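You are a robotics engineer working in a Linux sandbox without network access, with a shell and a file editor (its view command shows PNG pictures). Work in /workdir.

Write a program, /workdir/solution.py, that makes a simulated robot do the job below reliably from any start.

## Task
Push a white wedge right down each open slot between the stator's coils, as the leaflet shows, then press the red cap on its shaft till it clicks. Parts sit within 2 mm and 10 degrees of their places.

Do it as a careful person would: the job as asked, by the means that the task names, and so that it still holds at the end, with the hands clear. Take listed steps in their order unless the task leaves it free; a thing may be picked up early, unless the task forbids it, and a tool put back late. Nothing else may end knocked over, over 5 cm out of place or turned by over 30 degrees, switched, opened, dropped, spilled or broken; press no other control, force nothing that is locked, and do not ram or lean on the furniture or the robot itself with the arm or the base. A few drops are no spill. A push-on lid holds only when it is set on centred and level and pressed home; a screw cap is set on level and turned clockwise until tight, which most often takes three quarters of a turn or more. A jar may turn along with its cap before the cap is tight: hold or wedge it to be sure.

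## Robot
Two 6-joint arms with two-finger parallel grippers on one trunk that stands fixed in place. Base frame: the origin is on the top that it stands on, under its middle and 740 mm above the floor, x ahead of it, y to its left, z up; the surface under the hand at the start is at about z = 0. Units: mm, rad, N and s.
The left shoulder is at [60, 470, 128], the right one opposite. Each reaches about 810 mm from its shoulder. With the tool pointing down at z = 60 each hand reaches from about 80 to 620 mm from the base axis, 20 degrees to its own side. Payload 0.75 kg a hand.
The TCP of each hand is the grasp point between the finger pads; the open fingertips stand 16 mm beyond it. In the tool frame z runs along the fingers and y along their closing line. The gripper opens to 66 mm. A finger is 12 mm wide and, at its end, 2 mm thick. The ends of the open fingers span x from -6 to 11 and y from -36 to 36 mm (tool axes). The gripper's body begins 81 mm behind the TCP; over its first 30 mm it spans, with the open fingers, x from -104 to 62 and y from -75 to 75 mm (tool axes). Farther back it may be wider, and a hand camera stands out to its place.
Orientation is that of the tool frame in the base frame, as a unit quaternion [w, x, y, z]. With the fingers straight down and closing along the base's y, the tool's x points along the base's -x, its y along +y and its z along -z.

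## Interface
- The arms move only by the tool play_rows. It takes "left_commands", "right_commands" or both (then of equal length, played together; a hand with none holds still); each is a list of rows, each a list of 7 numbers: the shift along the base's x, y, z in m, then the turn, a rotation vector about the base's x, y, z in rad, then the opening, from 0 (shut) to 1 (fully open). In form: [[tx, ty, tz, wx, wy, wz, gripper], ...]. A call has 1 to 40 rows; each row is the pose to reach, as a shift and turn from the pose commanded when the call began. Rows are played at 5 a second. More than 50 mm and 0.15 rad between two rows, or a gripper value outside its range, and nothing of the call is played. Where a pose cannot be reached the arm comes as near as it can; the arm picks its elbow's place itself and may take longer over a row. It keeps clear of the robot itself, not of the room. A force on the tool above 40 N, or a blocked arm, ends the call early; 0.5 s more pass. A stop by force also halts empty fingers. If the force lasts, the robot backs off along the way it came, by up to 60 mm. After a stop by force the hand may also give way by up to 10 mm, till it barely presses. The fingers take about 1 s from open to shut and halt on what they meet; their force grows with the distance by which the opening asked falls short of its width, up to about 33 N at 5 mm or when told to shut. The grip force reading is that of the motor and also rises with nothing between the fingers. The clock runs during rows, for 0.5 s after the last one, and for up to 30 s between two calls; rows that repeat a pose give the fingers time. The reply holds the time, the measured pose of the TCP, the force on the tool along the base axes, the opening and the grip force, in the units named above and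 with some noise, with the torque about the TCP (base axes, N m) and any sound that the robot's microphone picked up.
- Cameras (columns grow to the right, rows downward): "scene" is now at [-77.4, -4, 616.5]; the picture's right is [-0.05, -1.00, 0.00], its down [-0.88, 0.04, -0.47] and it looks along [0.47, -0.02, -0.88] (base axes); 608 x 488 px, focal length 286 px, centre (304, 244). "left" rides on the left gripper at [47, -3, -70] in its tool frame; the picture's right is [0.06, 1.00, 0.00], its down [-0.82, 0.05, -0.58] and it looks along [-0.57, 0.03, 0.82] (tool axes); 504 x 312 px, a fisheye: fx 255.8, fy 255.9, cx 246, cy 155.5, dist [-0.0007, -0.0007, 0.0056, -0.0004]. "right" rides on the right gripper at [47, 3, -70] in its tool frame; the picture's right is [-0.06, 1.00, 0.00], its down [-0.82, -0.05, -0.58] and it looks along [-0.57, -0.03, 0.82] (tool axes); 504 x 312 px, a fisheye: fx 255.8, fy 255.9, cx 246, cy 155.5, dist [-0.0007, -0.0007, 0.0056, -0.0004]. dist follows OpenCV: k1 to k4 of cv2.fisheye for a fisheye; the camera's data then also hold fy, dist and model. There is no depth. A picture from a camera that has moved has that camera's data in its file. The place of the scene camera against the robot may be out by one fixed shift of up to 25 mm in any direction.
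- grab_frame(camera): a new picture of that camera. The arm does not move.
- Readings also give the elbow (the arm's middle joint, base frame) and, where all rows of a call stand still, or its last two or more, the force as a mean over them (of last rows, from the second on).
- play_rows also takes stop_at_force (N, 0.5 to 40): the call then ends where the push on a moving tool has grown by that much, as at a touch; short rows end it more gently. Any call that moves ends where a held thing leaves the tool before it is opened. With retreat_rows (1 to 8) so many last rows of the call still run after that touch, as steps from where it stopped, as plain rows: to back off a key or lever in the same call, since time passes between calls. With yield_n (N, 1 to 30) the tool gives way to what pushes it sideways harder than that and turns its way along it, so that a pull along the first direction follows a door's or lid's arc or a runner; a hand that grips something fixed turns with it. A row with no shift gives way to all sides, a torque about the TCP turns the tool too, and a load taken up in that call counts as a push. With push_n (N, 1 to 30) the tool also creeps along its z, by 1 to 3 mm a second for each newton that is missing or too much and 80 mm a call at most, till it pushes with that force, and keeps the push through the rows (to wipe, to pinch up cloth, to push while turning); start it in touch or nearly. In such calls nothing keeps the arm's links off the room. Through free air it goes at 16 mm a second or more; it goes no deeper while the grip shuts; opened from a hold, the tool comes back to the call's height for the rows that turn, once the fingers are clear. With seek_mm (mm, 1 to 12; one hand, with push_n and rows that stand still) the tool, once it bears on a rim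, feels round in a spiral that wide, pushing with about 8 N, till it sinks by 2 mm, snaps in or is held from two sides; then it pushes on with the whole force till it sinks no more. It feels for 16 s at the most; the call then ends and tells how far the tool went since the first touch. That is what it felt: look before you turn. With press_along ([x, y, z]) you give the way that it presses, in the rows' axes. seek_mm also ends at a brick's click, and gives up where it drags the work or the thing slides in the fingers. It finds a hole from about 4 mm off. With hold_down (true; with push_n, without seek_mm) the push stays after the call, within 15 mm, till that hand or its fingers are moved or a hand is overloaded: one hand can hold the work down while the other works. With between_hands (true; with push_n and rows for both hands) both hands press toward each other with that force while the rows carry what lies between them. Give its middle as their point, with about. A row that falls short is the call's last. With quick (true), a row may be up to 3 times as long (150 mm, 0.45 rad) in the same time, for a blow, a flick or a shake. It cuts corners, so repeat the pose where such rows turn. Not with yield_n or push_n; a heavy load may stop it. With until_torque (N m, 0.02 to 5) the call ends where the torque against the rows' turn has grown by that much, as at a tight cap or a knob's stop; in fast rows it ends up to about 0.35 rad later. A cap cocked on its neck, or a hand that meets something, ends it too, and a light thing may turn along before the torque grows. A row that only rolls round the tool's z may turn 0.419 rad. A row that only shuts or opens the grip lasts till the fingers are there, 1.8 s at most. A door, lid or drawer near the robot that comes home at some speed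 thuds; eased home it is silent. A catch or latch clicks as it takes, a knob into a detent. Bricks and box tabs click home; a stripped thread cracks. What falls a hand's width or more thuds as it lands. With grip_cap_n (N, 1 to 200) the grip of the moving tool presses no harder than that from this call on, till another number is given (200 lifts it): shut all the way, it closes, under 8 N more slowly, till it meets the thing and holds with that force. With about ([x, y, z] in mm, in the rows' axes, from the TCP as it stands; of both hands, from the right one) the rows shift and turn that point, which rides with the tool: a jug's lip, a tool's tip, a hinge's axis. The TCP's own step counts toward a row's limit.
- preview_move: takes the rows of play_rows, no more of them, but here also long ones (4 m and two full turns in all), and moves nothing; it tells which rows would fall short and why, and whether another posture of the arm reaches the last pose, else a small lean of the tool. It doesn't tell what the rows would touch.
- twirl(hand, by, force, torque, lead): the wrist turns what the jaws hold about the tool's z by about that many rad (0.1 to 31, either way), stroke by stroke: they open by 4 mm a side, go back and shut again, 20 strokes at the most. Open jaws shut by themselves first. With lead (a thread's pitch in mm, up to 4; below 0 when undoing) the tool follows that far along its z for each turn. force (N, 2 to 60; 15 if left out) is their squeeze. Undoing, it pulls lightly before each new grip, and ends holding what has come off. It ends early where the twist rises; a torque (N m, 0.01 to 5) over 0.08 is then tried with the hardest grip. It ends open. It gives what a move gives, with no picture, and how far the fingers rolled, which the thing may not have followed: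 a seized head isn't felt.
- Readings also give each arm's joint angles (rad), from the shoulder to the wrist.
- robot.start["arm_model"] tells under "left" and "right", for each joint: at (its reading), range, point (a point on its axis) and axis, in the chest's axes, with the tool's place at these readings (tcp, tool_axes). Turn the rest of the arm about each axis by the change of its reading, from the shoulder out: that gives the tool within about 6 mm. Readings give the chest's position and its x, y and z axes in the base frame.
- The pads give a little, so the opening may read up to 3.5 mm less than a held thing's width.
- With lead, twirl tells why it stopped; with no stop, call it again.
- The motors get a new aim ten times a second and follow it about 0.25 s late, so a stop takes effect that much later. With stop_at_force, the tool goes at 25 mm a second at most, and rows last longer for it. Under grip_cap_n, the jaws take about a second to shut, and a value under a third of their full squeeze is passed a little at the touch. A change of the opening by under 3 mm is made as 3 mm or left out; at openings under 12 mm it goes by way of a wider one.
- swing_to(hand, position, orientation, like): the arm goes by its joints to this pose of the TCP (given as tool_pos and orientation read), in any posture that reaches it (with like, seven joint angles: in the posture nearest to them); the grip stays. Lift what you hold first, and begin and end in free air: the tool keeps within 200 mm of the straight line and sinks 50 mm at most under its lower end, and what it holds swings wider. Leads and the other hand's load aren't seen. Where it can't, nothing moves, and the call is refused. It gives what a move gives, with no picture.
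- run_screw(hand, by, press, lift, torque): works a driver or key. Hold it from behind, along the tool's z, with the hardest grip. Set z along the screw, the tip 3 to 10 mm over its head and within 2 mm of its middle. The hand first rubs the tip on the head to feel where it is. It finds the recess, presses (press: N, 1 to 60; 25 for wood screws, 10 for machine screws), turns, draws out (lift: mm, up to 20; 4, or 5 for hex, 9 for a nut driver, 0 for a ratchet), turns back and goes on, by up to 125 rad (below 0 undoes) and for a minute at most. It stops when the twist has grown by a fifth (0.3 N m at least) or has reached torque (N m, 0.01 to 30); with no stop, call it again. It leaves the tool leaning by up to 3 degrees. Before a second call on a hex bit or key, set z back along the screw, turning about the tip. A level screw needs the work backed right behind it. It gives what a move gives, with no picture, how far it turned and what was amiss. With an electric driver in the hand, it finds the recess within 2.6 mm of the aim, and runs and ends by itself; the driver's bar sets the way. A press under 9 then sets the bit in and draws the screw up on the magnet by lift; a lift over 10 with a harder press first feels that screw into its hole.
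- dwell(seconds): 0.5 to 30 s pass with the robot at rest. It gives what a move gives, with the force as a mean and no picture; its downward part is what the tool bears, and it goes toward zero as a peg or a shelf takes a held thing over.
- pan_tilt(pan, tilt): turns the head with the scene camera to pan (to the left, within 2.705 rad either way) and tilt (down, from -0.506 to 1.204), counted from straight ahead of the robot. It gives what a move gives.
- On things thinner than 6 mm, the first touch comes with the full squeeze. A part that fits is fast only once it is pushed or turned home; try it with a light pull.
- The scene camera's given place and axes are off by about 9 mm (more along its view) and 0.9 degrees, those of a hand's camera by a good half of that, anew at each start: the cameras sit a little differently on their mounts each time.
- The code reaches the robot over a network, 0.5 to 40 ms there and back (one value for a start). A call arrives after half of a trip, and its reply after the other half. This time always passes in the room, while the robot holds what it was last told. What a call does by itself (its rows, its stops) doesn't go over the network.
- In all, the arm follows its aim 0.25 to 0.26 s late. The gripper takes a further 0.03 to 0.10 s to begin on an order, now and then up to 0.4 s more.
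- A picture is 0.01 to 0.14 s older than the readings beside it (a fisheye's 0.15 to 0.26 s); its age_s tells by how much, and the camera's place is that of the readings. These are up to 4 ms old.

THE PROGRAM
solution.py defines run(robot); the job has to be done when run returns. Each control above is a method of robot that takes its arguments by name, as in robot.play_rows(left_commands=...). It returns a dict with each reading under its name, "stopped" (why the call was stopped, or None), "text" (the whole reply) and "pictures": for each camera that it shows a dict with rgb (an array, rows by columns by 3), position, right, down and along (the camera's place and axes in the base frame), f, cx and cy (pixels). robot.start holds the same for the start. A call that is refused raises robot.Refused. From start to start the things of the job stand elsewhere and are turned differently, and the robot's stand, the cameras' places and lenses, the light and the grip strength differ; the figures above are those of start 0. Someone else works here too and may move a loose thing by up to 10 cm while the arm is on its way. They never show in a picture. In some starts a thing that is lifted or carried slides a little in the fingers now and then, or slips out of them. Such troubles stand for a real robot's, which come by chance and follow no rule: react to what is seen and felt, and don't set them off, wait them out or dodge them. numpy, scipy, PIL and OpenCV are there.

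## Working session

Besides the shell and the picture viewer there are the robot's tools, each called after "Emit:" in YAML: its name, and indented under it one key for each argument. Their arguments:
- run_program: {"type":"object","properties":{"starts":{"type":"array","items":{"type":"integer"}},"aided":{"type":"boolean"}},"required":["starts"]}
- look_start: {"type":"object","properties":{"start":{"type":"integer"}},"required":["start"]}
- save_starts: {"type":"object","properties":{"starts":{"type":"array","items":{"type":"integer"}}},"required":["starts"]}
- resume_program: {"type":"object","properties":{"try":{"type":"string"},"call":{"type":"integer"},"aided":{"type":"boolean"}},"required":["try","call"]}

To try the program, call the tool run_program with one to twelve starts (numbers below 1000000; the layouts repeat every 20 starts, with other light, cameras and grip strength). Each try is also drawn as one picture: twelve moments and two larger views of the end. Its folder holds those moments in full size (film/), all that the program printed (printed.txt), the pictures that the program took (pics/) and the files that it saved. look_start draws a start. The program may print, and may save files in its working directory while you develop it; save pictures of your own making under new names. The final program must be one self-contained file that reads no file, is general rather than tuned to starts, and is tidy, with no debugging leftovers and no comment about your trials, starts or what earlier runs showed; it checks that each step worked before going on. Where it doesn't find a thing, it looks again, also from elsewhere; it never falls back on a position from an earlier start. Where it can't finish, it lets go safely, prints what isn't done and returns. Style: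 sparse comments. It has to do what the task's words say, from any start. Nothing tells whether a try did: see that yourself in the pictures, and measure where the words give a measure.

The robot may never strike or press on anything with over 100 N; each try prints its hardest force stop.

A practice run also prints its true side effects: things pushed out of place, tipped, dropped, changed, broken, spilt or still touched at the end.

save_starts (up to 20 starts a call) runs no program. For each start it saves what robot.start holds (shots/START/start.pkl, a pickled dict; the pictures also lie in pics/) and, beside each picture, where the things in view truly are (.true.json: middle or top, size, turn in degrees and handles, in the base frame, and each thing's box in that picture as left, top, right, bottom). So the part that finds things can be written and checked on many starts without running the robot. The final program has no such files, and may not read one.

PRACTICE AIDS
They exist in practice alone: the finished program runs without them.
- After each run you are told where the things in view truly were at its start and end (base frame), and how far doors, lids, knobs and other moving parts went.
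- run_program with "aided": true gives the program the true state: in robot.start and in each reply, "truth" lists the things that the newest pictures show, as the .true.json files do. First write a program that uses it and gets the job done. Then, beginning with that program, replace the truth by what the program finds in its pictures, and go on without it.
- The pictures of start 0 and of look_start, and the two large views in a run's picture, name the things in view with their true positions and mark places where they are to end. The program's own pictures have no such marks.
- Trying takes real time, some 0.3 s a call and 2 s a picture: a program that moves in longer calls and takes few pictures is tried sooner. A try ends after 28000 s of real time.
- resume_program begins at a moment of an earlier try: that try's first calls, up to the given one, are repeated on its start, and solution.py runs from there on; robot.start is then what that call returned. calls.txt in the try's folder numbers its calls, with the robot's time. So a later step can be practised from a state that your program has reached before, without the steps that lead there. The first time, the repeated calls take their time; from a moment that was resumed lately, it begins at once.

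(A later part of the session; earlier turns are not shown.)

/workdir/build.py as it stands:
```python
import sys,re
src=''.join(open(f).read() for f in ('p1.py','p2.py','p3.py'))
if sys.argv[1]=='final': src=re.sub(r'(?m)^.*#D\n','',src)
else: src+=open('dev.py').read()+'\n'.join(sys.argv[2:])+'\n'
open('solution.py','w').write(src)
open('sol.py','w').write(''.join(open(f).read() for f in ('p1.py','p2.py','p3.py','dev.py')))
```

```bash
cd /workdir && wc -l p1.py p2.py p3.py dev.py build.py && cat p1.py
```

```text
  442 p1.py
  246 p2.py
  581 p3.py
   38 dev.py
    6 build.py
 1313 total
"""Wedges the open slots of a stator, then presses the cap onto its shaft. Units: mm, rad."""
import cv2
import numpy as np
from scipy import ndimage as ndi
from scipy.spatial.transform import Rotation

# Stator frame: origin in the middle of the core's top face, slot k at the angle k * PITCH.
PITCH = np.pi / 8
CORE_Z = 109.3
SLOT_R = 47.8
COIL_TOP = 6.3
SHAFT_TOP = 28.5
WEDGE_LENGTH = 31.0
WEDGE_FOOT = 6.0
POCKETS = (-100, -60, -20, 20, 60, 100)
CAP_R, CAP_HEIGHT, CAP_BORE_DEPTH = 10.5, 24.0, 19.8
# Tool frame: the fingertips end at TIP_Z and span x from TIP_FAR to TIP_NEAR, the camera's side.
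TIP_Z, TIP_FAR, TIP_NEAR = 16.0, -1.35, 8.52
PAD_X = (TIP_FAR + TIP_NEAR) / 2
FULL_GAP = 66.0
WEDGE_GRIP, CAP_GRIP = 20.5, 13.0
WEDGED = .55
DOWN = np.diag([-1.0, 1.0, -1.0])
TRAVEL_Z = 200.0


class Stuck(Exception):
    pass


# ---------------------------------------------------------------- geometry

def rot(w):
    return Rotation.from_rotvec(w).as_matrix()


def rotvec(R):
    return Rotation.from_matrix(R).as_rotvec()


def ry(a):
    return rot([0, a, 0])


def rz(a):
    return rot([0, 0, a])


def pose(R=np.eye(3), t=(0, 0, 0)):
    T = np.eye(4)
    T[:3, :3], T[:3, 3] = R, t
    return T


def shift(x=0, y=0, z=0):
    return pose(t=(x, y, z))


def at_height(T, z):
    return shift(z=z - T[2, 3]) @ T


def inv(T):
    return pose(T[:3, :3].T, -T[:3, :3].T @ T[:3, 3])


def apply(T, X):
    return np.asarray(X, float) @ T[:3, :3].T + T[:3, 3]


def twist(T, x):
    return T @ pose(rot(x[:3]), x[3:6])


def offset(A, B):
    D = inv(A) @ B
    return np.r_[rotvec(D[:3, :3]), D[:3, 3]]


def polar(r, a, z=0.0):
    r, a, z = np.broadcast_arrays(r, a, z)
    return np.stack([r * np.cos(a), r * np.sin(a), z], -1).astype(float)


def norm(v):
    return np.linalg.norm(v, axis=-1)


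def unit(v):
    return v / (norm(v)[..., None] + 1e-12)


def bearing(v):
    return np.arctan2(v[1], v[0])


def wrap(a, period=2 * np.pi):
    return (a + period / 2) % period - period / 2


def levelled(T, z):
    return pose(rz(bearing(T[:, 0])), [T[0, 3], T[1, 3], z])


def prism(*sections):
    """Corners of a solid given by its rectangular sections (half length, half width, height)."""
    return np.array([(i * x, j * y, z) for x, y, z in sections for i in (-1, 1) for j in (-1, 1)], float)


# ---------------------------------------------------------------- pictures

class View:
    def __init__(self, pic):
        self.rgb = np.asarray(pic['rgb'], np.float32)
        self.grey = self.rgb.mean(2)
        self.free = np.ones_like(self.grey)
        axes = np.array([pic['right'], pic['down'], pic['along']], float).T
        self.cam = pose(Rotation.from_matrix(axes).as_matrix(), pic['position'])
        self.f = np.array([pic['f'], pic.get('fy', pic['f'])])
        self.c = np.array([pic['cx'], pic['cy']]) - .5
        self.k = pic['dist'] if pic.get('model') == 'fisheye' else None

    def bend(self, a):
        return a * np.polyval([*self.k[::-1], 1], a * a)

    def project(self, T, X):
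        c = apply(T, X)
        if self.k is None:
            return self.c + self.f * c[..., :2] / np.maximum(c[..., 2:], 1)
        r = norm(c[..., :2]) + 1e-9
        return self.c + self.f * c[..., :2] * (self.bend(np.arctan2(r, c[..., 2])) / r)[..., None]

    def shows(self, uv, margin=3):
        inside = np.all((uv > margin) & (uv < np.array(self.grey.shape[::-1]) - 1 - margin), -1)
        return inside & (sample(self.free, uv) > .99)

    def plan(self, centre, half, cell):
        """The picture laid onto the level plane through centre: colours, places and what shows."""
        g = np.arange(-half, half + cell / 2, cell)
        X = np.stack([*np.meshgrid(g, g), np.zeros((len(g), len(g)))], -1) + centre
        uv = self.project(inv(self.cam), X)
        seen = self.shows(uv, 1)
        return sample(self.rgb, uv) * seen[..., None], X, seen


def sample(img, uv, mode=cv2.INTER_LINEAR):
    grid = uv.astype(np.float32).reshape(-1, uv.shape[-2], 2)
    return cv2.remap(img, grid, None, mode, borderMode=cv2.BORDER_REPLICATE).reshape(uv.shape[:-1] + img.shape[2:])


def warmth(rgb):
    return (rgb[..., 0] - rgb[..., 2]) / (rgb[..., 0] + 15)


def redness(rgb):
    return (rgb[..., 0] - rgb[..., 1]) / (rgb[..., 0] + 15)


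def hue(rgb):
    """0 for red, about 0.3 for the holders' orange, 0.5 for copper."""
    return (rgb[..., 1] - rgb[..., 2]) / np.maximum(rgb[..., 0] - rgb[..., 2], 1)


def blobs(mask, least, most=np.inf):
    _, labels, stats, _ = cv2.connectedComponentsWithStats(mask.astype(np.uint8))
    return [labels == j for j in 1 + np.flatnonzero((stats[1:, 4] > least) & (stats[1:, 4] < most))]


# ---------------------------------------------------------------- fitting shapes to edges

def slope(profiles, order=1, sigma=1.3):
    return ndi.gaussian_filter1d(profiles, sigma, 1, order=order) * 2


def brighter(profiles):
    return slope(profiles.mean(2))


def less_orange(profiles):
    return slope(profiles[..., 2] - profiles[..., 0]) * .7


def any_step(profiles):
    return norm(slope(profiles)) * .8


def end_of_red(profiles):
    r, g, b = np.moveaxis((profiles + 2) / (profiles + 2).sum(2, keepdims=True), 2, 0)
    red = (r > .48) & (g - b < .08)
    tint = np.median((g - b)[red]) if red.any() else 0
    red = np.clip((r - .42) / .08, 0, 1) * np.clip((tint + .08 - g + b) / .04, 0, 1)
    return any_step(profiles) * np.roll(red, 5, 1) * (1 - np.roll(red, -5, 1))


def normals(view, T, P, D):
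    uv = view.project(T, P)
    return uv, unit((view.project(T, P + .1 * D) - uv)[..., ::-1] * [-1, 1])


def outline(T, corners, step):
    """Points and directions along the silhouette of a convex solid, about step pixels apart."""
    rays = unit(apply(T, corners))
    z = unit(rays.mean(0))
    x = unit(np.cross([0, 1, 0], z))
    flat = np.c_[rays @ x, rays @ np.cross(z, x)] / np.maximum(rays @ z, .01)[:, None]
    ring = cv2.convexHull(flat.astype(np.float32), returnPoints=False)[::-1, 0]
    P, D = [], []
    for i, j in zip(ring, np.roll(ring, -1)):
        n = max(1, int(norm(rays[i] - rays[j]) * 256 / step))
        P.append(corners[i] + np.outer((np.arange(n) + .5) / n, corners[j] - corners[i]))
        D.append(np.tile(unit(corners[j] - corners[i]), (n, 1)))
    return np.concatenate(P), np.concatenate(D)


def find_edges(view, uv, across, reach, response):
    s = np.arange(-reach - 3, reach + 3.01, .5)
    profiles = sample(view.rgb, uv[:, None] + s[:, None] * across[:, None], cv2.INTER_CUBIC)
    strength = response(profiles)[:, 6:-6] / (profiles.max((1, 2))[:, None] + 25)
    s = s[6:-6]
    i = np.clip(np.argmax(strength * np.exp(-.5 * (s / reach) ** 2), 1), 1, len(s) - 2)
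    a, b, c = (strength[np.arange(len(i)), i + d] for d in (-1, 0, 1))
    where = s[i] + .5 * np.clip(.5 * (a - c) / np.minimum(a - 2 * b + c, -1e-6), -1, 1)
    return where, np.clip((b - .03) / .1, 0, 1) * (b >= np.maximum(a, c))


class Fit:
    """Pose T (camera from thing) at which the model's edges lie on the picture's.

    slack says how far the pose may be from the guess: three turns, then three shifts, in the thing's axes.
    """

    def __init__(self, view, guess, model, response, reaches, slack):
        T, slack = guess, np.r_[slack, .25]
        for reach in reaches:
            P, D = model(T)
            uv, across = normals(view, T, P, D)
            shown = view.shows(uv + 1.5 * across, 4)
            error, weight = find_edges(view, uv, across, reach, response)
            weight = weight * shown
            J = np.stack([((view.project(twist(T, d * 1e-4), P) - uv) * across).sum(1) * 1e4 for d in np.eye(6)]
                         + [np.ones(len(P))], 1)
            x, scale = np.zeros(7), max(.5, reach / 3)
            for wide in (2, 2, 1, 1, 1, 1):
                w = weight / (1 + ((error - J @ x) / (scale * wide)) ** 2) ** 2 * (2 / scale) ** 2
                x = np.linalg.solve((J.T * w) @ J + np.diag(slack ** -2.),
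                                    (J.T * w) @ error - np.r_[offset(guess, T), 0] / slack ** 2)
            T = twist(T, x)
        self.T, self.points, self.shown = T, P, shown
        self.good = (weight > .2) & (abs(error - J @ x) < .7)
        self.count = int(self.good.sum())
        self.share = self.count / max(shown.sum(), 1)


# ---------------------------------------------------------------- the fingers in their own camera

def finger_edges(gap):
    near, far = np.array([TIP_NEAR, -.05, TIP_Z]), np.array([TIP_FAR, -.05, TIP_Z])
    back = near + [0, 1.88, 0]
    edges = [(far, far + [-14.69, 4.1, -40], 16), (back + [5.99, 13.25, -30], back, 16), (near, far, 7)]
    P, D = [], []
    for side in (1, -1):
        for a, b, n in edges:
            P.append((np.linspace(a, b, n + 2)[1:-1] + [0, gap / 2, 0]) * [1, side, 1])
            D.append(np.tile(unit(b - a) * [side, 1, side], (n, 1)))
    return np.concatenate(P), np.concatenate(D)


def fit_fingers(view, told_mount, gap):
    P, D = finger_edges(gap)
    img = np.log(cv2.GaussianBlur(view.grey, (0, 0), 1.5) + 10)
    g = np.arange(-15, 16.)
    shifts = np.stack(np.meshgrid(g, g, g[::2]), -1).reshape(-1, 1, 3)
    uv, across = normals(view, inv(told_mount), P[::2] + shifts, D[::2])
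    score = np.minimum(sample(img, uv + 2 * across) - sample(img, uv - 2 * across), .5).mean(1)
    guess = inv(told_mount) @ pose(t=shifts[np.argmax(score), 0])
    return Fit(view, guess, lambda T: (P, D), brighter, (5, 3, 2, 1.5), [.006] * 3 + [5] * 3)


def finger_mask(view, mount, gap):
    rim = np.array([(TIP_FAR - 22, 6.1, -44), (TIP_FAR, 0, TIP_Z), (TIP_NEAR, 0, TIP_Z), (TIP_NEAR, 1.9, TIP_Z),
                    (TIP_NEAR + 9, 21.8, -29), (TIP_NEAR + 21, 24, -45), (TIP_NEAR + 21, 70, -45),
                    (TIP_FAR - 22, 120, -60), (TIP_FAR - 29, 8, -63)])
    rim = np.concatenate([np.linspace(a, b, 8) for a, b in zip(rim, np.roll(rim, -1, 0))]) + [0, gap / 2, 0]
    free = np.ones_like(view.grey)
    for side in (1, -1):
        cv2.fillPoly(free, [np.rint(view.project(inv(mount), rim * [1, side, 1])).astype(np.int32)], 0)
    return cv2.erode(free, np.ones((3, 3), np.uint8))


# ---------------------------------------------------------------- the stator

def stator_edges():
    hole = np.array([(51.47, -1.18, 0), (53.24, -2.66, 0), (59.55, -3.94, 0), (60.54, 0, 0),
                     (59.55, 3.94, 0), (53.24, 2.66, 0), (51.47, 1.18, 0)])
    rows = []
    for k in range(16):
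        corners = hole @ rz((k + .5) * PITCH).T
        for a, b, n in zip(corners, np.roll(corners, -1, 0), (1, 4, 1, 1, 4, 1, 1)):
            rows += [(p, unit(b - a), False) for p in np.linspace(a, b, n + 2)[1:-1]]
        rows += [(polar(r, k * PITCH), polar(way, k * PITCH), True) for r, way in zip((55, 57, 59, 61), (1, -1, 1, -1))]
    for k in range(6):
        rows += [(polar(21.5, (k + .5) * np.pi / 3) + polar(3.15, a), polar(1, a + np.pi / 2), False)
                 for a in np.arange(12) * np.pi / 6]
    return [np.array(column) for column in zip(*rows)]


STATOR_P, STATOR_D, IS_SLIT = stator_edges()
STATOR_HOLES = np.r_[polar(56, (np.arange(16) + .5) * PITCH), polar(21.5, (np.arange(6) + .5) * np.pi / 3)]


def fit_stator(view, guess, reaches=(6, 4, 2.5, 1.5), slack=(.02, .02, .03, 6, 6, 6)):
    eye = inv(guess)[:3, 3]
    keep = np.ones(len(STATOR_P), bool)
    for z in (2, 4, 6, 10, 14, 18, 22, 26, 29):
        r = norm((STATOR_P + (eye - STATOR_P) * (z / eye[2]))[:, :2])
        keep &= (r > 9) & ((z > COIL_TOP) | (abs(r - 41) > 7))

    def response(profiles):
        return np.where(IS_SLIT[keep, None], 3 * slope(profiles.mean(2), 2, 1.8), brighter(profiles))

    return Fit(view, guess, lambda T: (STATOR_P[keep], STATOR_D[keep]), response, reaches, slack)


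def search_stator(view, near):
    img, X, seen = view.plan(near[:3, 3], 110, 1)
    img = cv2.GaussianBlur(img, (0, 0), .6)
    grey = img.max(2)
    closed = cv2.morphologyEx(grey, cv2.MORPH_CLOSE, cv2.getStructuringElement(cv2.MORPH_ELLIPSE, (11, 11)))
    dark = np.minimum((closed - grey) / (closed + 15), .5) * seen
    dark = np.pad(cv2.GaussianBlur(dark, (0, 0), 1.5) - cv2.GaussianBlur(dark, (0, 0), 6), 80)
    copper = np.clip(warmth(img) * 2, 0, 1)
    r = np.hypot(*np.mgrid[-75:76, -75:76])
    found = []
    for scale in np.arange(.88, 1.15, .03):
        ring = (abs(r / scale - 41.5) < 6) - .4 * ((r / scale < 30) | (abs(r / scale - 57) < 5))
        base = cv2.filter2D(copper, -1, ring.astype(np.float32), borderType=cv2.BORDER_CONSTANT) / (scale ** 2 * 1500)
        for yaw in bearing(near[:, 0]) + np.linspace(-4, 4, 9) * PITCH / 9:
            spots = np.rint(STATOR_HOLES @ rz(yaw).T * scale).astype(int) + 80
            score = base + sum(dark[y:y + len(X), x:x + len(X)] for x, y, _ in spots)
            found.append((score.max(), scale, yaw, int(np.argmax(score))))
    fits = []
    for _, scale, yaw, i in sorted(found, reverse=True)[:5]:
        guess = inv(view.cam) @ pose(rz(yaw), X.reshape(-1, 3)[i])
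        guess[:3, 3] /= scale
        fits.append(fit_stator(view, guess, (6, 4, 3, 2, 1.5), (.06, .06, .1, 20, 20, 20)))
        if fits[-1].share > .8:
            break
    return max(fits, key=lambda fit: fit.count)


def wedge_tops(view, T):
    """For each slot, how bright the place of a seated wedge's top is against the core; nan where hidden."""
    a = np.arange(16)[:, None] * PITCH
    white = view.rgb.min(2)
    tops = [view.project(T, polar(SLOT_R + d, a + np.linspace(-.03, .03, 5), COIL_TOP)) for d in (-.6, 0, .6)]
    core = view.project(T, polar(np.tile([56, 58, 60], 2), a + np.repeat([-.065, .065], 3)))
    ratio = np.max([sample(white, uv).min(1) for uv in tops], 0) / (np.sort(sample(white, core))[:, -2] + 1)
    near_side = np.cos(a[:, 0] - bearing(inv(T)[:, 3])) > -.35
    return np.where(near_side & (view.shows(core).sum(1) > 1) & view.shows(tops[1]).all(1), ratio, np.nan)


def stator_spots(view):
    """Likely places of the ring of coils, best first."""
    img, X, _ = view.plan([250, 0, CORE_Z + 4], 360, 2)
    copper = np.clip(warmth(img) * 2, 0, 1)
    y, x = np.mgrid[-34:35, -34:35] * 2.
    r, sector = np.hypot(x, y), np.floor(np.arctan2(y, x) * 4 / np.pi) % 8

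    def mean(mask):
        return cv2.filter2D(copper, -1, (mask / mask.sum()).astype(np.float32))

    arcs = np.sort([mean((abs(r - 41) < 5) & (sector == k)) for k in range(8)], 0)
    score = arcs[1:5].mean(0) - mean(r < 28) - mean(abs(r - 57) < 5)
    spots = []
    while score.max() > .05 and len(spots) < 2:
        spots.append(X.reshape(-1, 3)[np.argmax(score)] - [0, 0, 4])
        score[norm(X - spots[-1]) < 70] = 0
    return spots


# ---------------------------------------------------------------- holders, wedges and the cap

WEDGE = prism((.75, 2.6, 0), (1.55, 3.5, 3.8), (1.55, 3.5, WEDGE_LENGTH - 3.8), (.75, 2.6, WEDGE_LENGTH))
HOLDER_PLATE = prism((29.8, 124.8, 2), (29.8, 124.8, 5.6))
FULL_POCKET = prism((1.75, 3.75, 14.7), (1.75, 3.75, 33.2), (.9, 2.75, 37))
EMPTY_POCKET = prism((2, 4, 15.5))
CAP = np.concatenate([polar(r, np.arange(32) * np.pi / 16, z)
                      for r, z in ((10, 0), (CAP_R, .7), (CAP_R, 22.5), (10, CAP_HEIGHT))])


def holder_spots(view, centre, half):
    """Pose and length of each orange bar; the pose's y runs along the bar."""
    img, X, _ = view.plan([centre[0], centre[1], 6], half, 2)
    mask = (warmth(img) > .4) & (hue(img) > .1) & (hue(img) < .75)
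    spots = []
    for blob in blobs(ndi.binary_closing(mask), 1200):
        middle, (a, b), degrees = cv2.minAreaRect(X[blob][:, :2].astype(np.float32))
        if 35 < min(a, b) < 90 and 120 < max(a, b) < 290 and blob.sum() * 4 > .55 * a * b:
            spots.append((pose(rz(np.radians(degrees + 90 * (a > b))), [*middle, 0]), max(a, b)))
    return spots


def pocket_states(view, T):
    """For each pocket that shows, whether a wedge stands in it."""
    states = {}
    for y in POCKETS:
        uv = view.project(T, [[(0, y + dy, z) for dy in (-1.5, 0, 1.5)] for z in range(21, 39, 2)])
        if view.shows(uv).all():
            beside = view.project(T, [(0, y + dy, 16) for dy in (-20, -12, 12, 20)])
            states[y] = bool(warmth(sample(view.rgb, uv)).mean(1).min() < .65 * warmth(sample(view.rgb, beside)).max())
    return states


def fit_holder(view, guess, states, reaches=(30, 20, 14, 10, 6, 4, 3, 2, 2)):
    def model(T):
        parts = [outline(T, HOLDER_PLATE, 7)]
        for y, full in states.items():
            P, D = outline(T, (FULL_POCKET if full else EMPTY_POCKET) + [0, y, 0], 2.5)
            parts.append((P, -D))
        return [np.concatenate(column) for column in zip(*parts)]

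    return Fit(view, guess, model, less_orange, reaches, [.05] * 3 + [15] * 3)


def fit_wedge(view, guess, reaches, slack):
    return Fit(view, guess, lambda T: outline(T, WEDGE, 1.2), any_step, reaches, slack)


def cap_spots(view, centre, half, cell):
    """Places of red things of the cap's size that are not printed on paper."""
    img, X, seen = view.plan([centre[0], centre[1], 13], half, cell)
    spots = []
    for blob in blobs((redness(img) > .35) & (hue(img) < .19), 150 / cell ** 2, 1300 / cell ** 2):
        away = ndi.distance_transform_edt(~blob) * cell
        ground = img[(away > 6) & (away < 18) & seen]
        if np.median(hue(img[blob])) < .14 and len(ground) and np.percentile(warmth(ground), 30) < -.03:
            spots.append(X[blob].mean(0) * [1, 1, 0])
    return spots


def fit_cap(view, guess, reaches=(10, 6, 3, 2), slack=(.02, .02, .001, 8, 8, 8), shape=CAP):
    return Fit(view, guess, lambda T: outline(T, shape, 2), end_of_red, reaches, slack)
```

```bash
cd /workdir && cat p2.py
```

```text
# ---------------------------------------------------------------- the arms

class Chain:
    def __init__(self, start, side):
        model, chest = start['arm_model'][side], np.array(start['chest position'])
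        self.used = norm(np.array(model['axis'])) > .5
        self.rest = np.array(model['at'])[self.used]
        self.range = np.array(model['range'])[self.used]
        self.axis = unit(np.array(model['axis'])[self.used])
        self.point = np.array(model['point'])[self.used] + chest
        self.tool = pose(Rotation.from_matrix(np.array(model['tool_axes']).T).as_matrix(), model['tcp'] + chest)
        self.shoulder = self.point[1]
        self.wrist = apply(inv(self.tool), self.point[4])

    def frames(self, q):
        frames = [np.eye(4)]
        for p, R in zip(self.point, rot(self.axis * (q - self.rest)[:, None])):
            frames.append(frames[-1] @ pose(R, p - R @ p))
        return frames

    def forward(self, q):
        return self.frames(q)[-1] @ self.tool

    def inverse(self, goal, q):
        for _ in range(40):
            frames = self.frames(q)
            T = frames[-1] @ self.tool
            error = np.r_[goal[:3, 3] - T[:3, 3], 200 * rotvec(goal[:3, :3] @ T[:3, :3].T)]
            if abs(error).max() < 2e-3:
                break
            axes = np.array([F[:3, :3] @ a for F, a in zip(frames, self.axis)])
            points = np.array([apply(F, p) for F, p in zip(frames, self.point)])
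            J = np.c_[np.cross(axes, T[:3, 3] - points), 200 * axes]
            step = np.linalg.solve(J @ J.T + 4 * np.eye(6), J @ error)
            q = q + step * min(1, .4 / abs(step).max())
        return q

    def stretch(self, T):
        return norm(apply(T, self.wrist) - self.shoulder)


class Arm:
    """Moves in joint space so as to allow for sag and friction. Poses are those the hand's camera last confirmed."""

    MAX_STRETCH = 594.0
    LANDING_WAY = np.array([-1., 1, 1, -1, -1, -1])
    RUN_UP = np.array([14, 18, 20, 22, 24, 22]) * 1e-3

    def __init__(self, robot, side, arms):
        self.robot, self.side, self.arms = robot, side, arms
        self.chain = Chain(robot.start, side)
        self.sign = np.sign(self.chain.shoulder[1])
        self.correction = np.eye(3), np.zeros(3)
        self.bias = np.zeros(6)
        self.opening = FULL_GAP
        self.clicked = False
        self.taken_at = None
        self.update(robot.start)
        self.command, self.command_known = self.q, False
        view = View(robot.start['pictures'][side])
        self.told_mount = inv(self.read) @ view.cam
        self.fingers = fit_fingers(view, self.told_mount, self.gap)

    def update(self, reply):
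        w, x, y, z = reply[self.side + '_orientation']
        self.read = pose(Rotation.from_quat([x, y, z, w]).as_matrix(), reply[self.side + '_tool_pos'])
        self.q = self.chain.inverse(self.read, np.array(reply[self.side + '_joint angles'])[self.chain.used])
        self.gap = reply[self.side + '_finger_gap']
        self.force = np.array(reply[self.side + '_contact_force'])
        self.clicked |= any(line.startswith('heard') and ('snap' in line or 'click' in line)
                            for line in reply.get('text', '').split('\n'))

    def corrected(self, T):
        return pose(self.correction[0] @ T[:3, :3], T[:3, 3] + self.correction[1])

    def uncorrected(self, T):
        return pose(self.correction[0].T @ T[:3, :3], T[:3, 3] - self.correction[1])

    @property
    def T(self):
        return self.corrected(self.read)

    @property
    def mount(self):
        return inv(self.fingers.T)

    def anchor(self, place, seen):
        T = place @ inv(self.mount @ seen)
        self.correction = T[:3, :3] @ self.read[:3, :3].T, T[:3, 3] - self.read[:3, 3]

    def look(self):
        view = View(self.robot.grab_frame(camera=self.side)['pictures'][self.side])
        if self.fingers.share < .7 and self.gap > 60:
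            self.fingers = max(self.fingers, fit_fingers(view, self.told_mount, self.gap), key=lambda fit: fit.share)
        view.cam = self.T @ self.mount
        view.free = finger_mask(view, self.mount, self.gap)
        note(cam=view.cam, mount=self.mount, gap=self.gap, side=self.side)  #D
        return view

    def within_reach(self, goal, point=(PAD_X, 0, 36)):
        """Beyond its reach the hand leans toward the shoulder, about this point of the tool frame."""
        pivot = apply(goal, point)
        axis = polar(1, bearing(pivot - self.chain.shoulder) - np.pi / 2)
        for _ in range(6):
            R = rot(axis * max(0, self.chain.stretch(self.uncorrected(goal)) - self.MAX_STRETCH) / 240)
            goal = pose(R, pivot - R @ pivot) @ goal
        return goal

    def joints(self, goal, near=None):
        G = self.uncorrected(self.within_reach(goal))
        if near is None:
            out = bearing(G[:3, 3] - self.chain.shoulder)
            roll = wrap(bearing(G[:, 1]) - np.pi / 2 - out)
            near = np.array([out * np.sign(self.chain.axis[0, 2]), .3, 1.3, 0, 1.5, roll * np.sign(self.chain.axis[5, 2])])
        return self.chain.inverse(G, near)

    def aim(self, q, way):
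        """The command under which the joints come to q while turning in the given directions (0: at rest)."""
        d = norm((self.chain.forward(q)[:3, 3] - self.chain.shoulder)[:2])
        sag = np.array([0, np.interp(d, [200, 370, 520], [7, 20, 25]), np.interp(d, [370, 500], [5, 9]), 0, 0, 0])
        drag = np.array([1.7, np.interp(d, [200, 460], [11, 21.5]), 6, 3, 3, 3])
        return q + (way * drag - sag) * 1e-3

    def rows(self, commands):
        C = self.chain.forward(self.command)
        return {self.side + '_commands': [
            np.r_[(G - C)[:3, 3] / 1000, rotvec(G[:3, :3] @ C[:3, :3].T), self.opening / FULL_GAP].tolist()
            for G in map(self.chain.forward, commands)]}

    def can_reach(self, *goals):
        path = [self.command]
        for goal in goals:
            path.extend(np.linspace(path[-1], self.joints(goal), 4)[1:])
        try:
            text = self.robot.preview_move(**self.rows(path))['text']
        except self.robot.Refused:
            return False
        return 'short by' not in text

    def play(self, commands, **options):
        path = [self.command]
        for q in commands:
            step = offset(self.chain.forward(path[-1]), self.chain.forward(q))
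            path.extend(np.linspace(path[-1], q, 2 + int(max(norm(step[:3]) / .14, norm(step[3:]) / 47)))[1:])
        for i in range(1, len(path), 40):
            reply = self.robot.play_rows(**self.rows(path[i:i + 40]), **options)
            self.update(reply)
            self.command = path[i:i + 40][-1]
            note(T=self.T, q=self.q, qc=self.command, side=self.side)  #D
            if reply['stopped'] or 'reach' in reply['text'] or 'short' in reply['text']:
                self.command = self.q
                for arm in self.arms:
                    arm.command_known = False
                return False
        return True

    def regain_command(self):
        """A stop leaves the commanded pose unknown; a swing on the spot, in free air, sets it again."""
        if self.command_known:
            return
        q = self.aim(self.joints(shift(z=4) @ self.T, self.q), 0)
        G = self.chain.forward(q)
        x, y, z, w = Rotation.from_matrix(G[:3, :3]).as_quat().tolist()
        like = np.zeros(7)
        like[self.chain.used] = q
        try:
            self.update(self.robot.swing_to(hand=self.side, position=G[:3, 3].tolist(), orientation=[w, x, y, z],
                                          like=like.tolist()))
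        except self.robot.Refused:
            return
        self.command, self.command_known = q, True

    def move(self, *goals, pace=36):
        """Straight lines through the goals, at about pace mm a row."""
        path, clock, A = [self.q], [0], self.T
        for B in goals:
            turn = self.joints(B) - path[-1]
            spin = turn[0] * self.chain.axis[0, 2] + turn[5] * self.chain.axis[5, 2]
            rest, d = rotvec(rz(-spin) @ B[:3, :3] @ A[:3, :3].T), (B - A)[:3, 3]
            rows = max(norm(d) / pace, np.hypot(spin, norm(rest)) / .125, .01)
            n = 1 + int(rows)
            for k in np.arange(1, n + 1) / n:
                path.append(self.joints(pose(rz(spin * k) @ rot(rest * k) @ A[:3, :3], A[:3, 3] + d * k), path[-1]))
                clock.append(clock[-1] + rows / n)
            A = B
        speeds = np.r_[.5, np.ones(max(0, int(clock[-1] - .5))), .6, .3, .12, 0]
        times = np.cumsum(speeds) / speeds.sum() * clock[-1]
        path = np.stack([np.interp(times, clock, column) for column in np.array(path).T], 1)
        way = np.clip((path[1] - self.q) / .006, -1, 1)
        commands = [self.aim(self.q, way)]
        for last, q in zip([self.q, *path], path):
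            way = np.clip(way + (q - last) / .004, -1, 1)
            commands.append(self.aim(q, way))
        return self.play(commands)

    def rise(self, by):
        return self.move(shift(z=by) @ self.T, pace=8)

    def travel(self, goal, correction=None):
        """Up, across and down. correction is the one that holds where the hand is going."""
        for _ in range(3):
            if not self.command_known:
                if self.T[2, 3] < TRAVEL_Z - 20:
                    self.move(at_height(self.T, TRAVEL_Z))
                self.regain_command()
            self.correction = correction or self.correction
            corners = [at_height(T, TRAVEL_Z) for T in (self.T, goal) if T[2, 3] < TRAVEL_Z]
            if self.move(*corners, goal):
                return
        raise Stuck('the %s arm cannot get where it has to go' % self.side)

    def park(self):
        goal = pose(rz(-self.sign * np.pi / 2) @ DOWN, [330, self.sign * 370, 260])
        if norm((self.T - goal)[:3, 3]) > 40:
            self.travel(goal)

    def land(self, q, gain=.3):
        """Comes down on q with every joint turning the same way each time, so that its friction repeats."""
        run_up = -self.LANDING_WAY * self.RUN_UP
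        end = self.aim(q, self.LANDING_WAY) + self.bias
        self.play([self.aim(q + run_up, -self.LANDING_WAY)] * 2 + [end + k * run_up for k in (1, .6, .3, .12, 0)])
        self.bias = np.clip(self.bias + gain * np.clip(q - self.q, -.008, .008), -.012, .012)

    def relax(self):
        self.play([self.aim(self.q, 0)])

    def grip(self, opening, force=200):
        self.opening = opening
        self.play([self.command], grip_cap_n=force)

    def take_hold(self, force=200):
        self.taken_at = self.T, self.correction
        self.grip(0, force)

    def let_go(self, opening):
        self.grip(opening)
        self.taken_at = None

    def put_back(self):
        T, correction = self.taken_at
        self.travel(shift(z=30) @ T, correction)
        self.move(T, pace=6)
        self.relax()
        self.let_go(self.gap + 14)
```

```bash
cd /workdir && sed -n 1,330p p3.py
```

```text
# ---------------------------------------------------------------- working over the stator

HAND = np.array([(x, y, z) for x in np.linspace(-104, 62, 15) for y in (-30, -15, 0, 15, 30) for z in (-81, -140)]
                + [(x, y, z) for x in (-35, 0, 35) for y in (-75, -50, 50, 75) for z in (-81, -140)]
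                + [(x, y, -55) for x in (-25, 30, 65) for y in (-25, 0, 25)]
                + [(x * (1 + k), y * (1 + 1.6 * k), TIP_Z - 35 * k) for x in (-9, 12) for y in (-16, 16) for k in (0, 1, 2)])
FINGERTIPS = pose(DOWN @ rz(np.pi), [PAD_X, 0, TIP_Z])


def grasp(height, lean):
    """The tool in the frame of an upright thing: camera toward its x, fingertips at that height."""
    return shift(z=height) @ pose(ry(lean)) @ inv(FINGERTIPS)


class Stator:
    def __init__(self, T):
        self.T = T
        self.corrections = {}

    def slot(self, k):
        return self.T @ pose(rz(k * PITCH)) @ shift(x=SLOT_R)

    def sight(self, arm):
        """Corrects the arm's pose by a picture of the stator; returns that picture, or None."""
        view = arm.look()
        fit = fit_stator(view, inv(view.cam) @ self.T)
        if fit.share < .62:
            fit = max(fit, search_stator(view, self.T), key=lambda f: f.count)
        note(fit=fit, S=self.T)  #D
        if fit.count < 35 or fit.share < .35:
            say('no stator', fit.count, fit.share)  #D
            return None
        arm.anchor(self.T, fit.T)
        self.corrections[arm] = arm.correction
        view.cam = self.T @ inv(fit.T)
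        return view

    def whiteness(self, arm):
        view = self.sight(arm)
        if view: say('  white', wedge_tops(view, inv(view.cam) @ self.T).round(1))  #D
        return wedge_tops(view, inv(view.cam) @ self.T) if view else np.full(16, np.nan)

    def capped(self, arm):
        view = self.sight(arm)
        if view is None:
            return False
        top = sample(view.rgb, view.project(inv(view.cam) @ self.T, polar(5, np.arange(6), SHAFT_TOP))).mean(0)
        return redness(top) > .35 and hue(top) < .19

    def clearance(self, G):
        """Room between the hand at G and the stator, its shaft and the head's post."""
        X = apply(G, HAND)
        r = norm(X[:, :2] - self.T[:2, 3])
        return min(np.maximum(r - 72, X[:, 2] - CORE_Z - COIL_TOP).min(),
                   np.maximum(r - 12, X[:, 2] - CORE_Z - SHAFT_TOP).min(), norm(X[:, :2]).min() - 42)


class Descent:
    """Brings a frame that rides with the tool (held) down on a target on the stator.

    The last stretch is made by the shoulder alone, which moves the tool almost plumb at this height,
    while friction holds the other joints.
    """

    SHOULDER = np.array([0., 1, 0, 0, 0, 0])

    def __init__(self, arm, stator, target, held):
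        self.arm, self.stator, self.target, self.held = arm, stator, target, held
        self.lever = norm((target[:3, 3] - arm.chain.shoulder)[:2])

    def above(self, z):
        return self.arm.within_reach(self.target @ shift(z=z) @ inv(self.held), self.held[:3, 3])

    def place(self, q=None):
        T = self.arm.T if q is None else self.arm.corrected(self.arm.chain.forward(q))
        return (inv(self.target) @ T @ self.held)[:3, 3]

    @property
    def height(self):
        return self.place()[2]

    @property
    def tilt(self):
        return np.arccos(min((self.arm.T @ self.held)[2, 2], 1))

    def lowered(self, q, z):
        for _ in range(3):
            q = q + self.SHOULDER * (self.place(q)[2] - z) / self.lever
        return q

    def miss(self, z):
        return self.place(self.lowered(self.arm.q, z))[:2]

    def sight(self):
        view = self.stator.sight(self.arm) or self.stator.sight(self.arm)
        if view is None:
            raise Stuck('the stator does not show in the %s camera' % self.arm.side)
        note(held=self.held)  #D
        return view

    def line_up(self, meet, hover, within, looks=8):
        """Hovers so that going down will be on target at the height meet."""
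        def good(slack=1.):
            return np.all(abs(self.miss(meet)) < np.multiply(within, slack)) and -2.2 < self.height - hover < 8

        for _ in range(looks):
            if good():
                return True
            self.arm.regain_command()
            for _ in range(6):
                self.arm.land(self.lowered(self.arm.joints(self.above(meet - 3), self.arm.q), hover))
                if good(1.2):
                    break
            self.sight()
        return good(1.5)

    def press(self, z, beyond, q=None):
        """Goes down to z and aims so much deeper, which the soft arm turns into a push."""
        arm = self.arm
        q = arm.q if q is None else q
        start, end = (arm.aim(self.lowered(q, h), self.SHOULDER) for h in (self.height, z))
        start[1] = max(start[1], arm.command[1])
        end += np.array([0, 1, .2, 0, 0, 0]) * beyond / self.lever
        n = 2 + int(abs(end - start)[1] * self.lever / 4)
        arm.play([*np.linspace(start, end, n), end])
        say('  press', round(z, 1), beyond, self.place(), arm.force.round(0))  #D


class Holder:
    def __init__(self, arm, T):
        self.arm, self.T = arm, T
        self.correction = None
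        self.states = None

    def stock(self):
        return [y for y in POCKETS if self.states.get(y)]

    def sight(self, pocket):
        """Corrects the arm's pose by a picture of the holder; False if that or the pocket's wedge is gone."""
        view = self.arm.look()
        fit = fit_holder(view, inv(view.cam) @ self.T,
                         {y: full for y, full in self.states.items() if y != pocket or self.arm.opening})
        note(fit=fit)  #D
        jump = norm((self.T @ inv(fit.T) - view.cam)[:3, 3])
        if fit.share < .3 or fit.count < 40 or jump > 25:
            say('no holder', fit.count, fit.share, jump)  #D
            return False
        self.arm.anchor(self.T, fit.T)
        self.correction = self.arm.correction
        return pocket_states(view, fit.T).get(pocket, True)


# ---------------------------------------------------------------- the job

class Job:
    def __init__(self, robot):
        self.robot = robot
        self.arms = []
        self.arms += [Arm(robot, side, self.arms) for side in ('left', 'right')]
        self.stator = None
        self.holders = {}
        self.undone = 'the wedges and the cap'

    def scene_views(self, first=None):
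        if first:
            yield View(first)
        for arm in self.arms:
            arm.park()
        for pan, tilt in ((0, 1.1), (.5, 1.1), (-.5, 1.1), (0, .8)):
            self.robot.pan_tilt(pan=pan, tilt=tilt)
            yield View(self.robot.grab_frame(camera='scene')['pictures']['scene'])

    def nearest_arms(self, p):
        return sorted(self.arms, key=lambda arm: norm(p[:2] - arm.chain.shoulder[:2]))

    def use(self, arm):
        for other in self.arms:
            if other is not arm:
                other.park()

    def look_down(self, arm, p, z, toward, correction=None):
        """Puts the open hand at height z, with p in good view and the camera on that side of it."""
        self.use(arm)
        arm.opening = FULL_GAP
        back = .3 * (z + 70 - p[2]) - 47 + (35 if p[2] > 50 else 0)
        arm.travel(pose(rz(toward + np.pi) @ DOWN, polar(back, toward, z) + [p[0], p[1], 0]), correction)

    def overview(self, arm, turn=0):
        self.look_down(arm, self.stator.T[:3, 3], 210, arm.sign * np.pi / 2 + turn, self.stator.corrections.get(arm))

    # ------------------------------------------------------------ finding things

    def find_stator(self):
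        for scene in self.scene_views(self.robot.start['pictures']['scene']):
            for p in stator_spots(scene):
                self.stator, arm = Stator(pose(t=p)), self.nearest_arms(p)[0]
                self.overview(arm)
                view = arm.look()
                fit = search_stator(view, self.stator.T)
                fit = max((fit_stator(view, fit.T @ pose(rz(k * PITCH)), (2, 1.5)) for k in range(-4, 4)),
                          key=lambda f: f.count)
                note(fit=fit)  #D
                say('stator', fit.count, fit.share, [a.fingers.share for a in self.arms])  #D
                if fit.count > 90 and fit.share > .5:
                    self.stator.T = levelled(view.cam @ fit.T, CORE_Z)
                    arm.anchor(self.stator.T, fit.T)
                    self.stator.corrections[arm] = arm.correction
                    return
        raise Stuck('the stator is not to be found')

    def open_slots(self):
        """Slots without a seated wedge, in the leaflet's order: counter-clockwise from the wedged ones."""
        ratio = np.full(16, np.nan)
        for turn in (0, .5, -.5):
            for arm in sorted(self.arms, key=lambda arm: norm((arm.T - self.stator.T)[:2, 3])):
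                self.overview(arm, turn)
                ratio = np.fmin(ratio, self.stator.whiteness(arm))
            if not np.isnan(ratio).any():
                break
        else:
            raise Stuck('not all slots can be seen')
        say('tops', ratio.round(1))  #D
        wedged = ratio > WEDGED
        first = max(range(16), key=lambda k: np.cumprod(wedged[(k - 1 - np.arange(16)) % 16]).sum())
        return [k % 16 for k in range(first, first + 16) if not wedged[k % 16]]

    def find_holder(self, arm):
        first = None if arm in self.holders else self.robot.start['pictures']['scene']
        for scene in self.scene_views(first):
            spots = [T for T, _ in holder_spots(scene, [250, 0], 500) if arm.sign * (T - self.stator.T)[1, 3] > 0]
            for T in spots:
                for _ in range(3):
                    T = T @ pose(rz(np.pi * (T[1, 0] * arm.sign < 0)))
                    self.look_down(arm, T[:3, 3], TRAVEL_Z, bearing(T[:, 0]), self.stator.corrections.get(arm))
                    view = arm.look()
                    seen = holder_spots(view, T[:2, 3], 240)
                    if not seen:
                        break
                    T, length = min(seen, key=lambda spot: norm((spot[0] - T)[:3, 3]))
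                    T = T @ pose(rz(np.pi * (T[1, 0] * arm.sign < 0)))
                    fit = fit_holder(view, inv(view.cam) @ T, {}, (12, 8, 4, 2))
                    states = pocket_states(view, fit.T)
                    fit = fit_holder(view, fit.T, states, (4, 2, 2))
                    note(fit=fit)  #D
                    say('holder', length, fit.count, fit.share, states)  #D
                    if fit.share > .5 and len(states) == len(POCKETS):
                        holder = self.holders[arm] = Holder(arm, levelled(view.cam @ fit.T, 0))
                        arm.anchor(holder.T, fit.T)
                        holder.correction, holder.states = arm.correction, pocket_states(view, fit.T)
                        return
        raise Stuck('the holder on the %s is not to be found' % arm.side)

    # ------------------------------------------------------------ wedges

    def wedge_lean(self, arm, foot, slot):
        """The least lean of the hand with which it clears the stator at the holder and reaches the slot."""
        kept, arm.correction = arm.correction, self.stator.corrections.get(arm, arm.correction)
        for lean in np.radians([0, 4, 8, 12, 16, 20]):
            hold = grasp(WEDGE_GRIP, lean)
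            if self.stator.clearance(foot @ hold) > 12 and \
                    arm.chain.stretch(arm.uncorrected(slot @ hold)) < arm.MAX_STRETCH - 4:
                break
        arm.correction = kept
        return lean

    def pick_wedge(self, arm, slot):
        """The pose in the tool frame of a wedge drawn from the arm's holder, or None."""
        holder = self.holders[arm]
        y = max(holder.stock(), key=abs)
        foot = holder.T @ shift(y=y, z=WEDGE_FOOT)
        lean = self.wedge_lean(arm, foot, slot)
        goal = foot @ grasp(WEDGE_GRIP, lean)
        self.use(arm)
        arm.opening = 22
        arm.travel(shift(z=28) @ goal, holder.correction)
        if not holder.sight(y):
            self.find_holder(arm)
            return None
        arm.move(goal, pace=9)
        for _ in range(4):
            if np.all(abs(offset(goal, arm.T)[3:]) < [1.4, 1.6, 1.2]):
                break
            arm.land(arm.joints(goal, arm.q), 0)
        arm.take_hold()
        if not 4.5 < arm.gap < 8:
            say('no grip', arm.gap)  #D
            arm.let_go(22)
            arm.rise(30)
            self.find_holder(arm)
            return None
        holder.sight(y)
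        held = inv(arm.T) @ foot
        held = pose(ry(np.arctan2(-held[0, 2], -held[2, 2])) @ FINGERTIPS[:3, :3], held[:3, 3] * [1, 0, 1])
        arm.rise(32)
        holder.states[y] = False
        fit = fit_wedge(arm.look(), inv(arm.mount) @ held, (4, 2.5, 1.5), (.01, .015, .01, .6, .8, .3))
        note(fit=fit, held=held, tag='lifted')  #D
        say('picked', y, 'lean', round(np.degrees(lean)), held[:3, 3], offset(held, arm.mount @ fit.T) * [57, 57, 57, 1, 1, 1], round(fit.share, 2), arm.gap)  #D
        return arm.mount @ fit.T

    def start_wedge(self, arm, slot, held):
        """Sets the held wedge into the slot as deep as the fingers allow; returns its top's height, None if it fell."""
        down = Descent(arm, self.stator, slot, held)
        arm.travel(down.above(18), self.stator.corrections.get(arm))
        for _ in range(4):
            if arm.gap < 4:
                arm.let_go(22)
                return None
            down.sight()
            down.line_up(-1, 9, .45)
            q = arm.q
            say('  miss', down.miss(-1))  #D
            down.press(-4, 6)
            if -1.5 < down.height < 3:
                down.press(-4, 12, q)
            if down.height < -1.5:
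                break
            down.sight()
            say('  MISS', down.place())  #D
            arm.move(down.above(16), pace=8)
        else:
            raise Stuck('a wedge does not enter its slot')
        deepest = COIL_TOP - apply(inv(held), FINGERTIPS[:3, 3])[2]
        for beyond in (12, 22, 30):
            down.press(deepest, beyond)
            if down.height < deepest + 3:
                break
            arm.relax()
```

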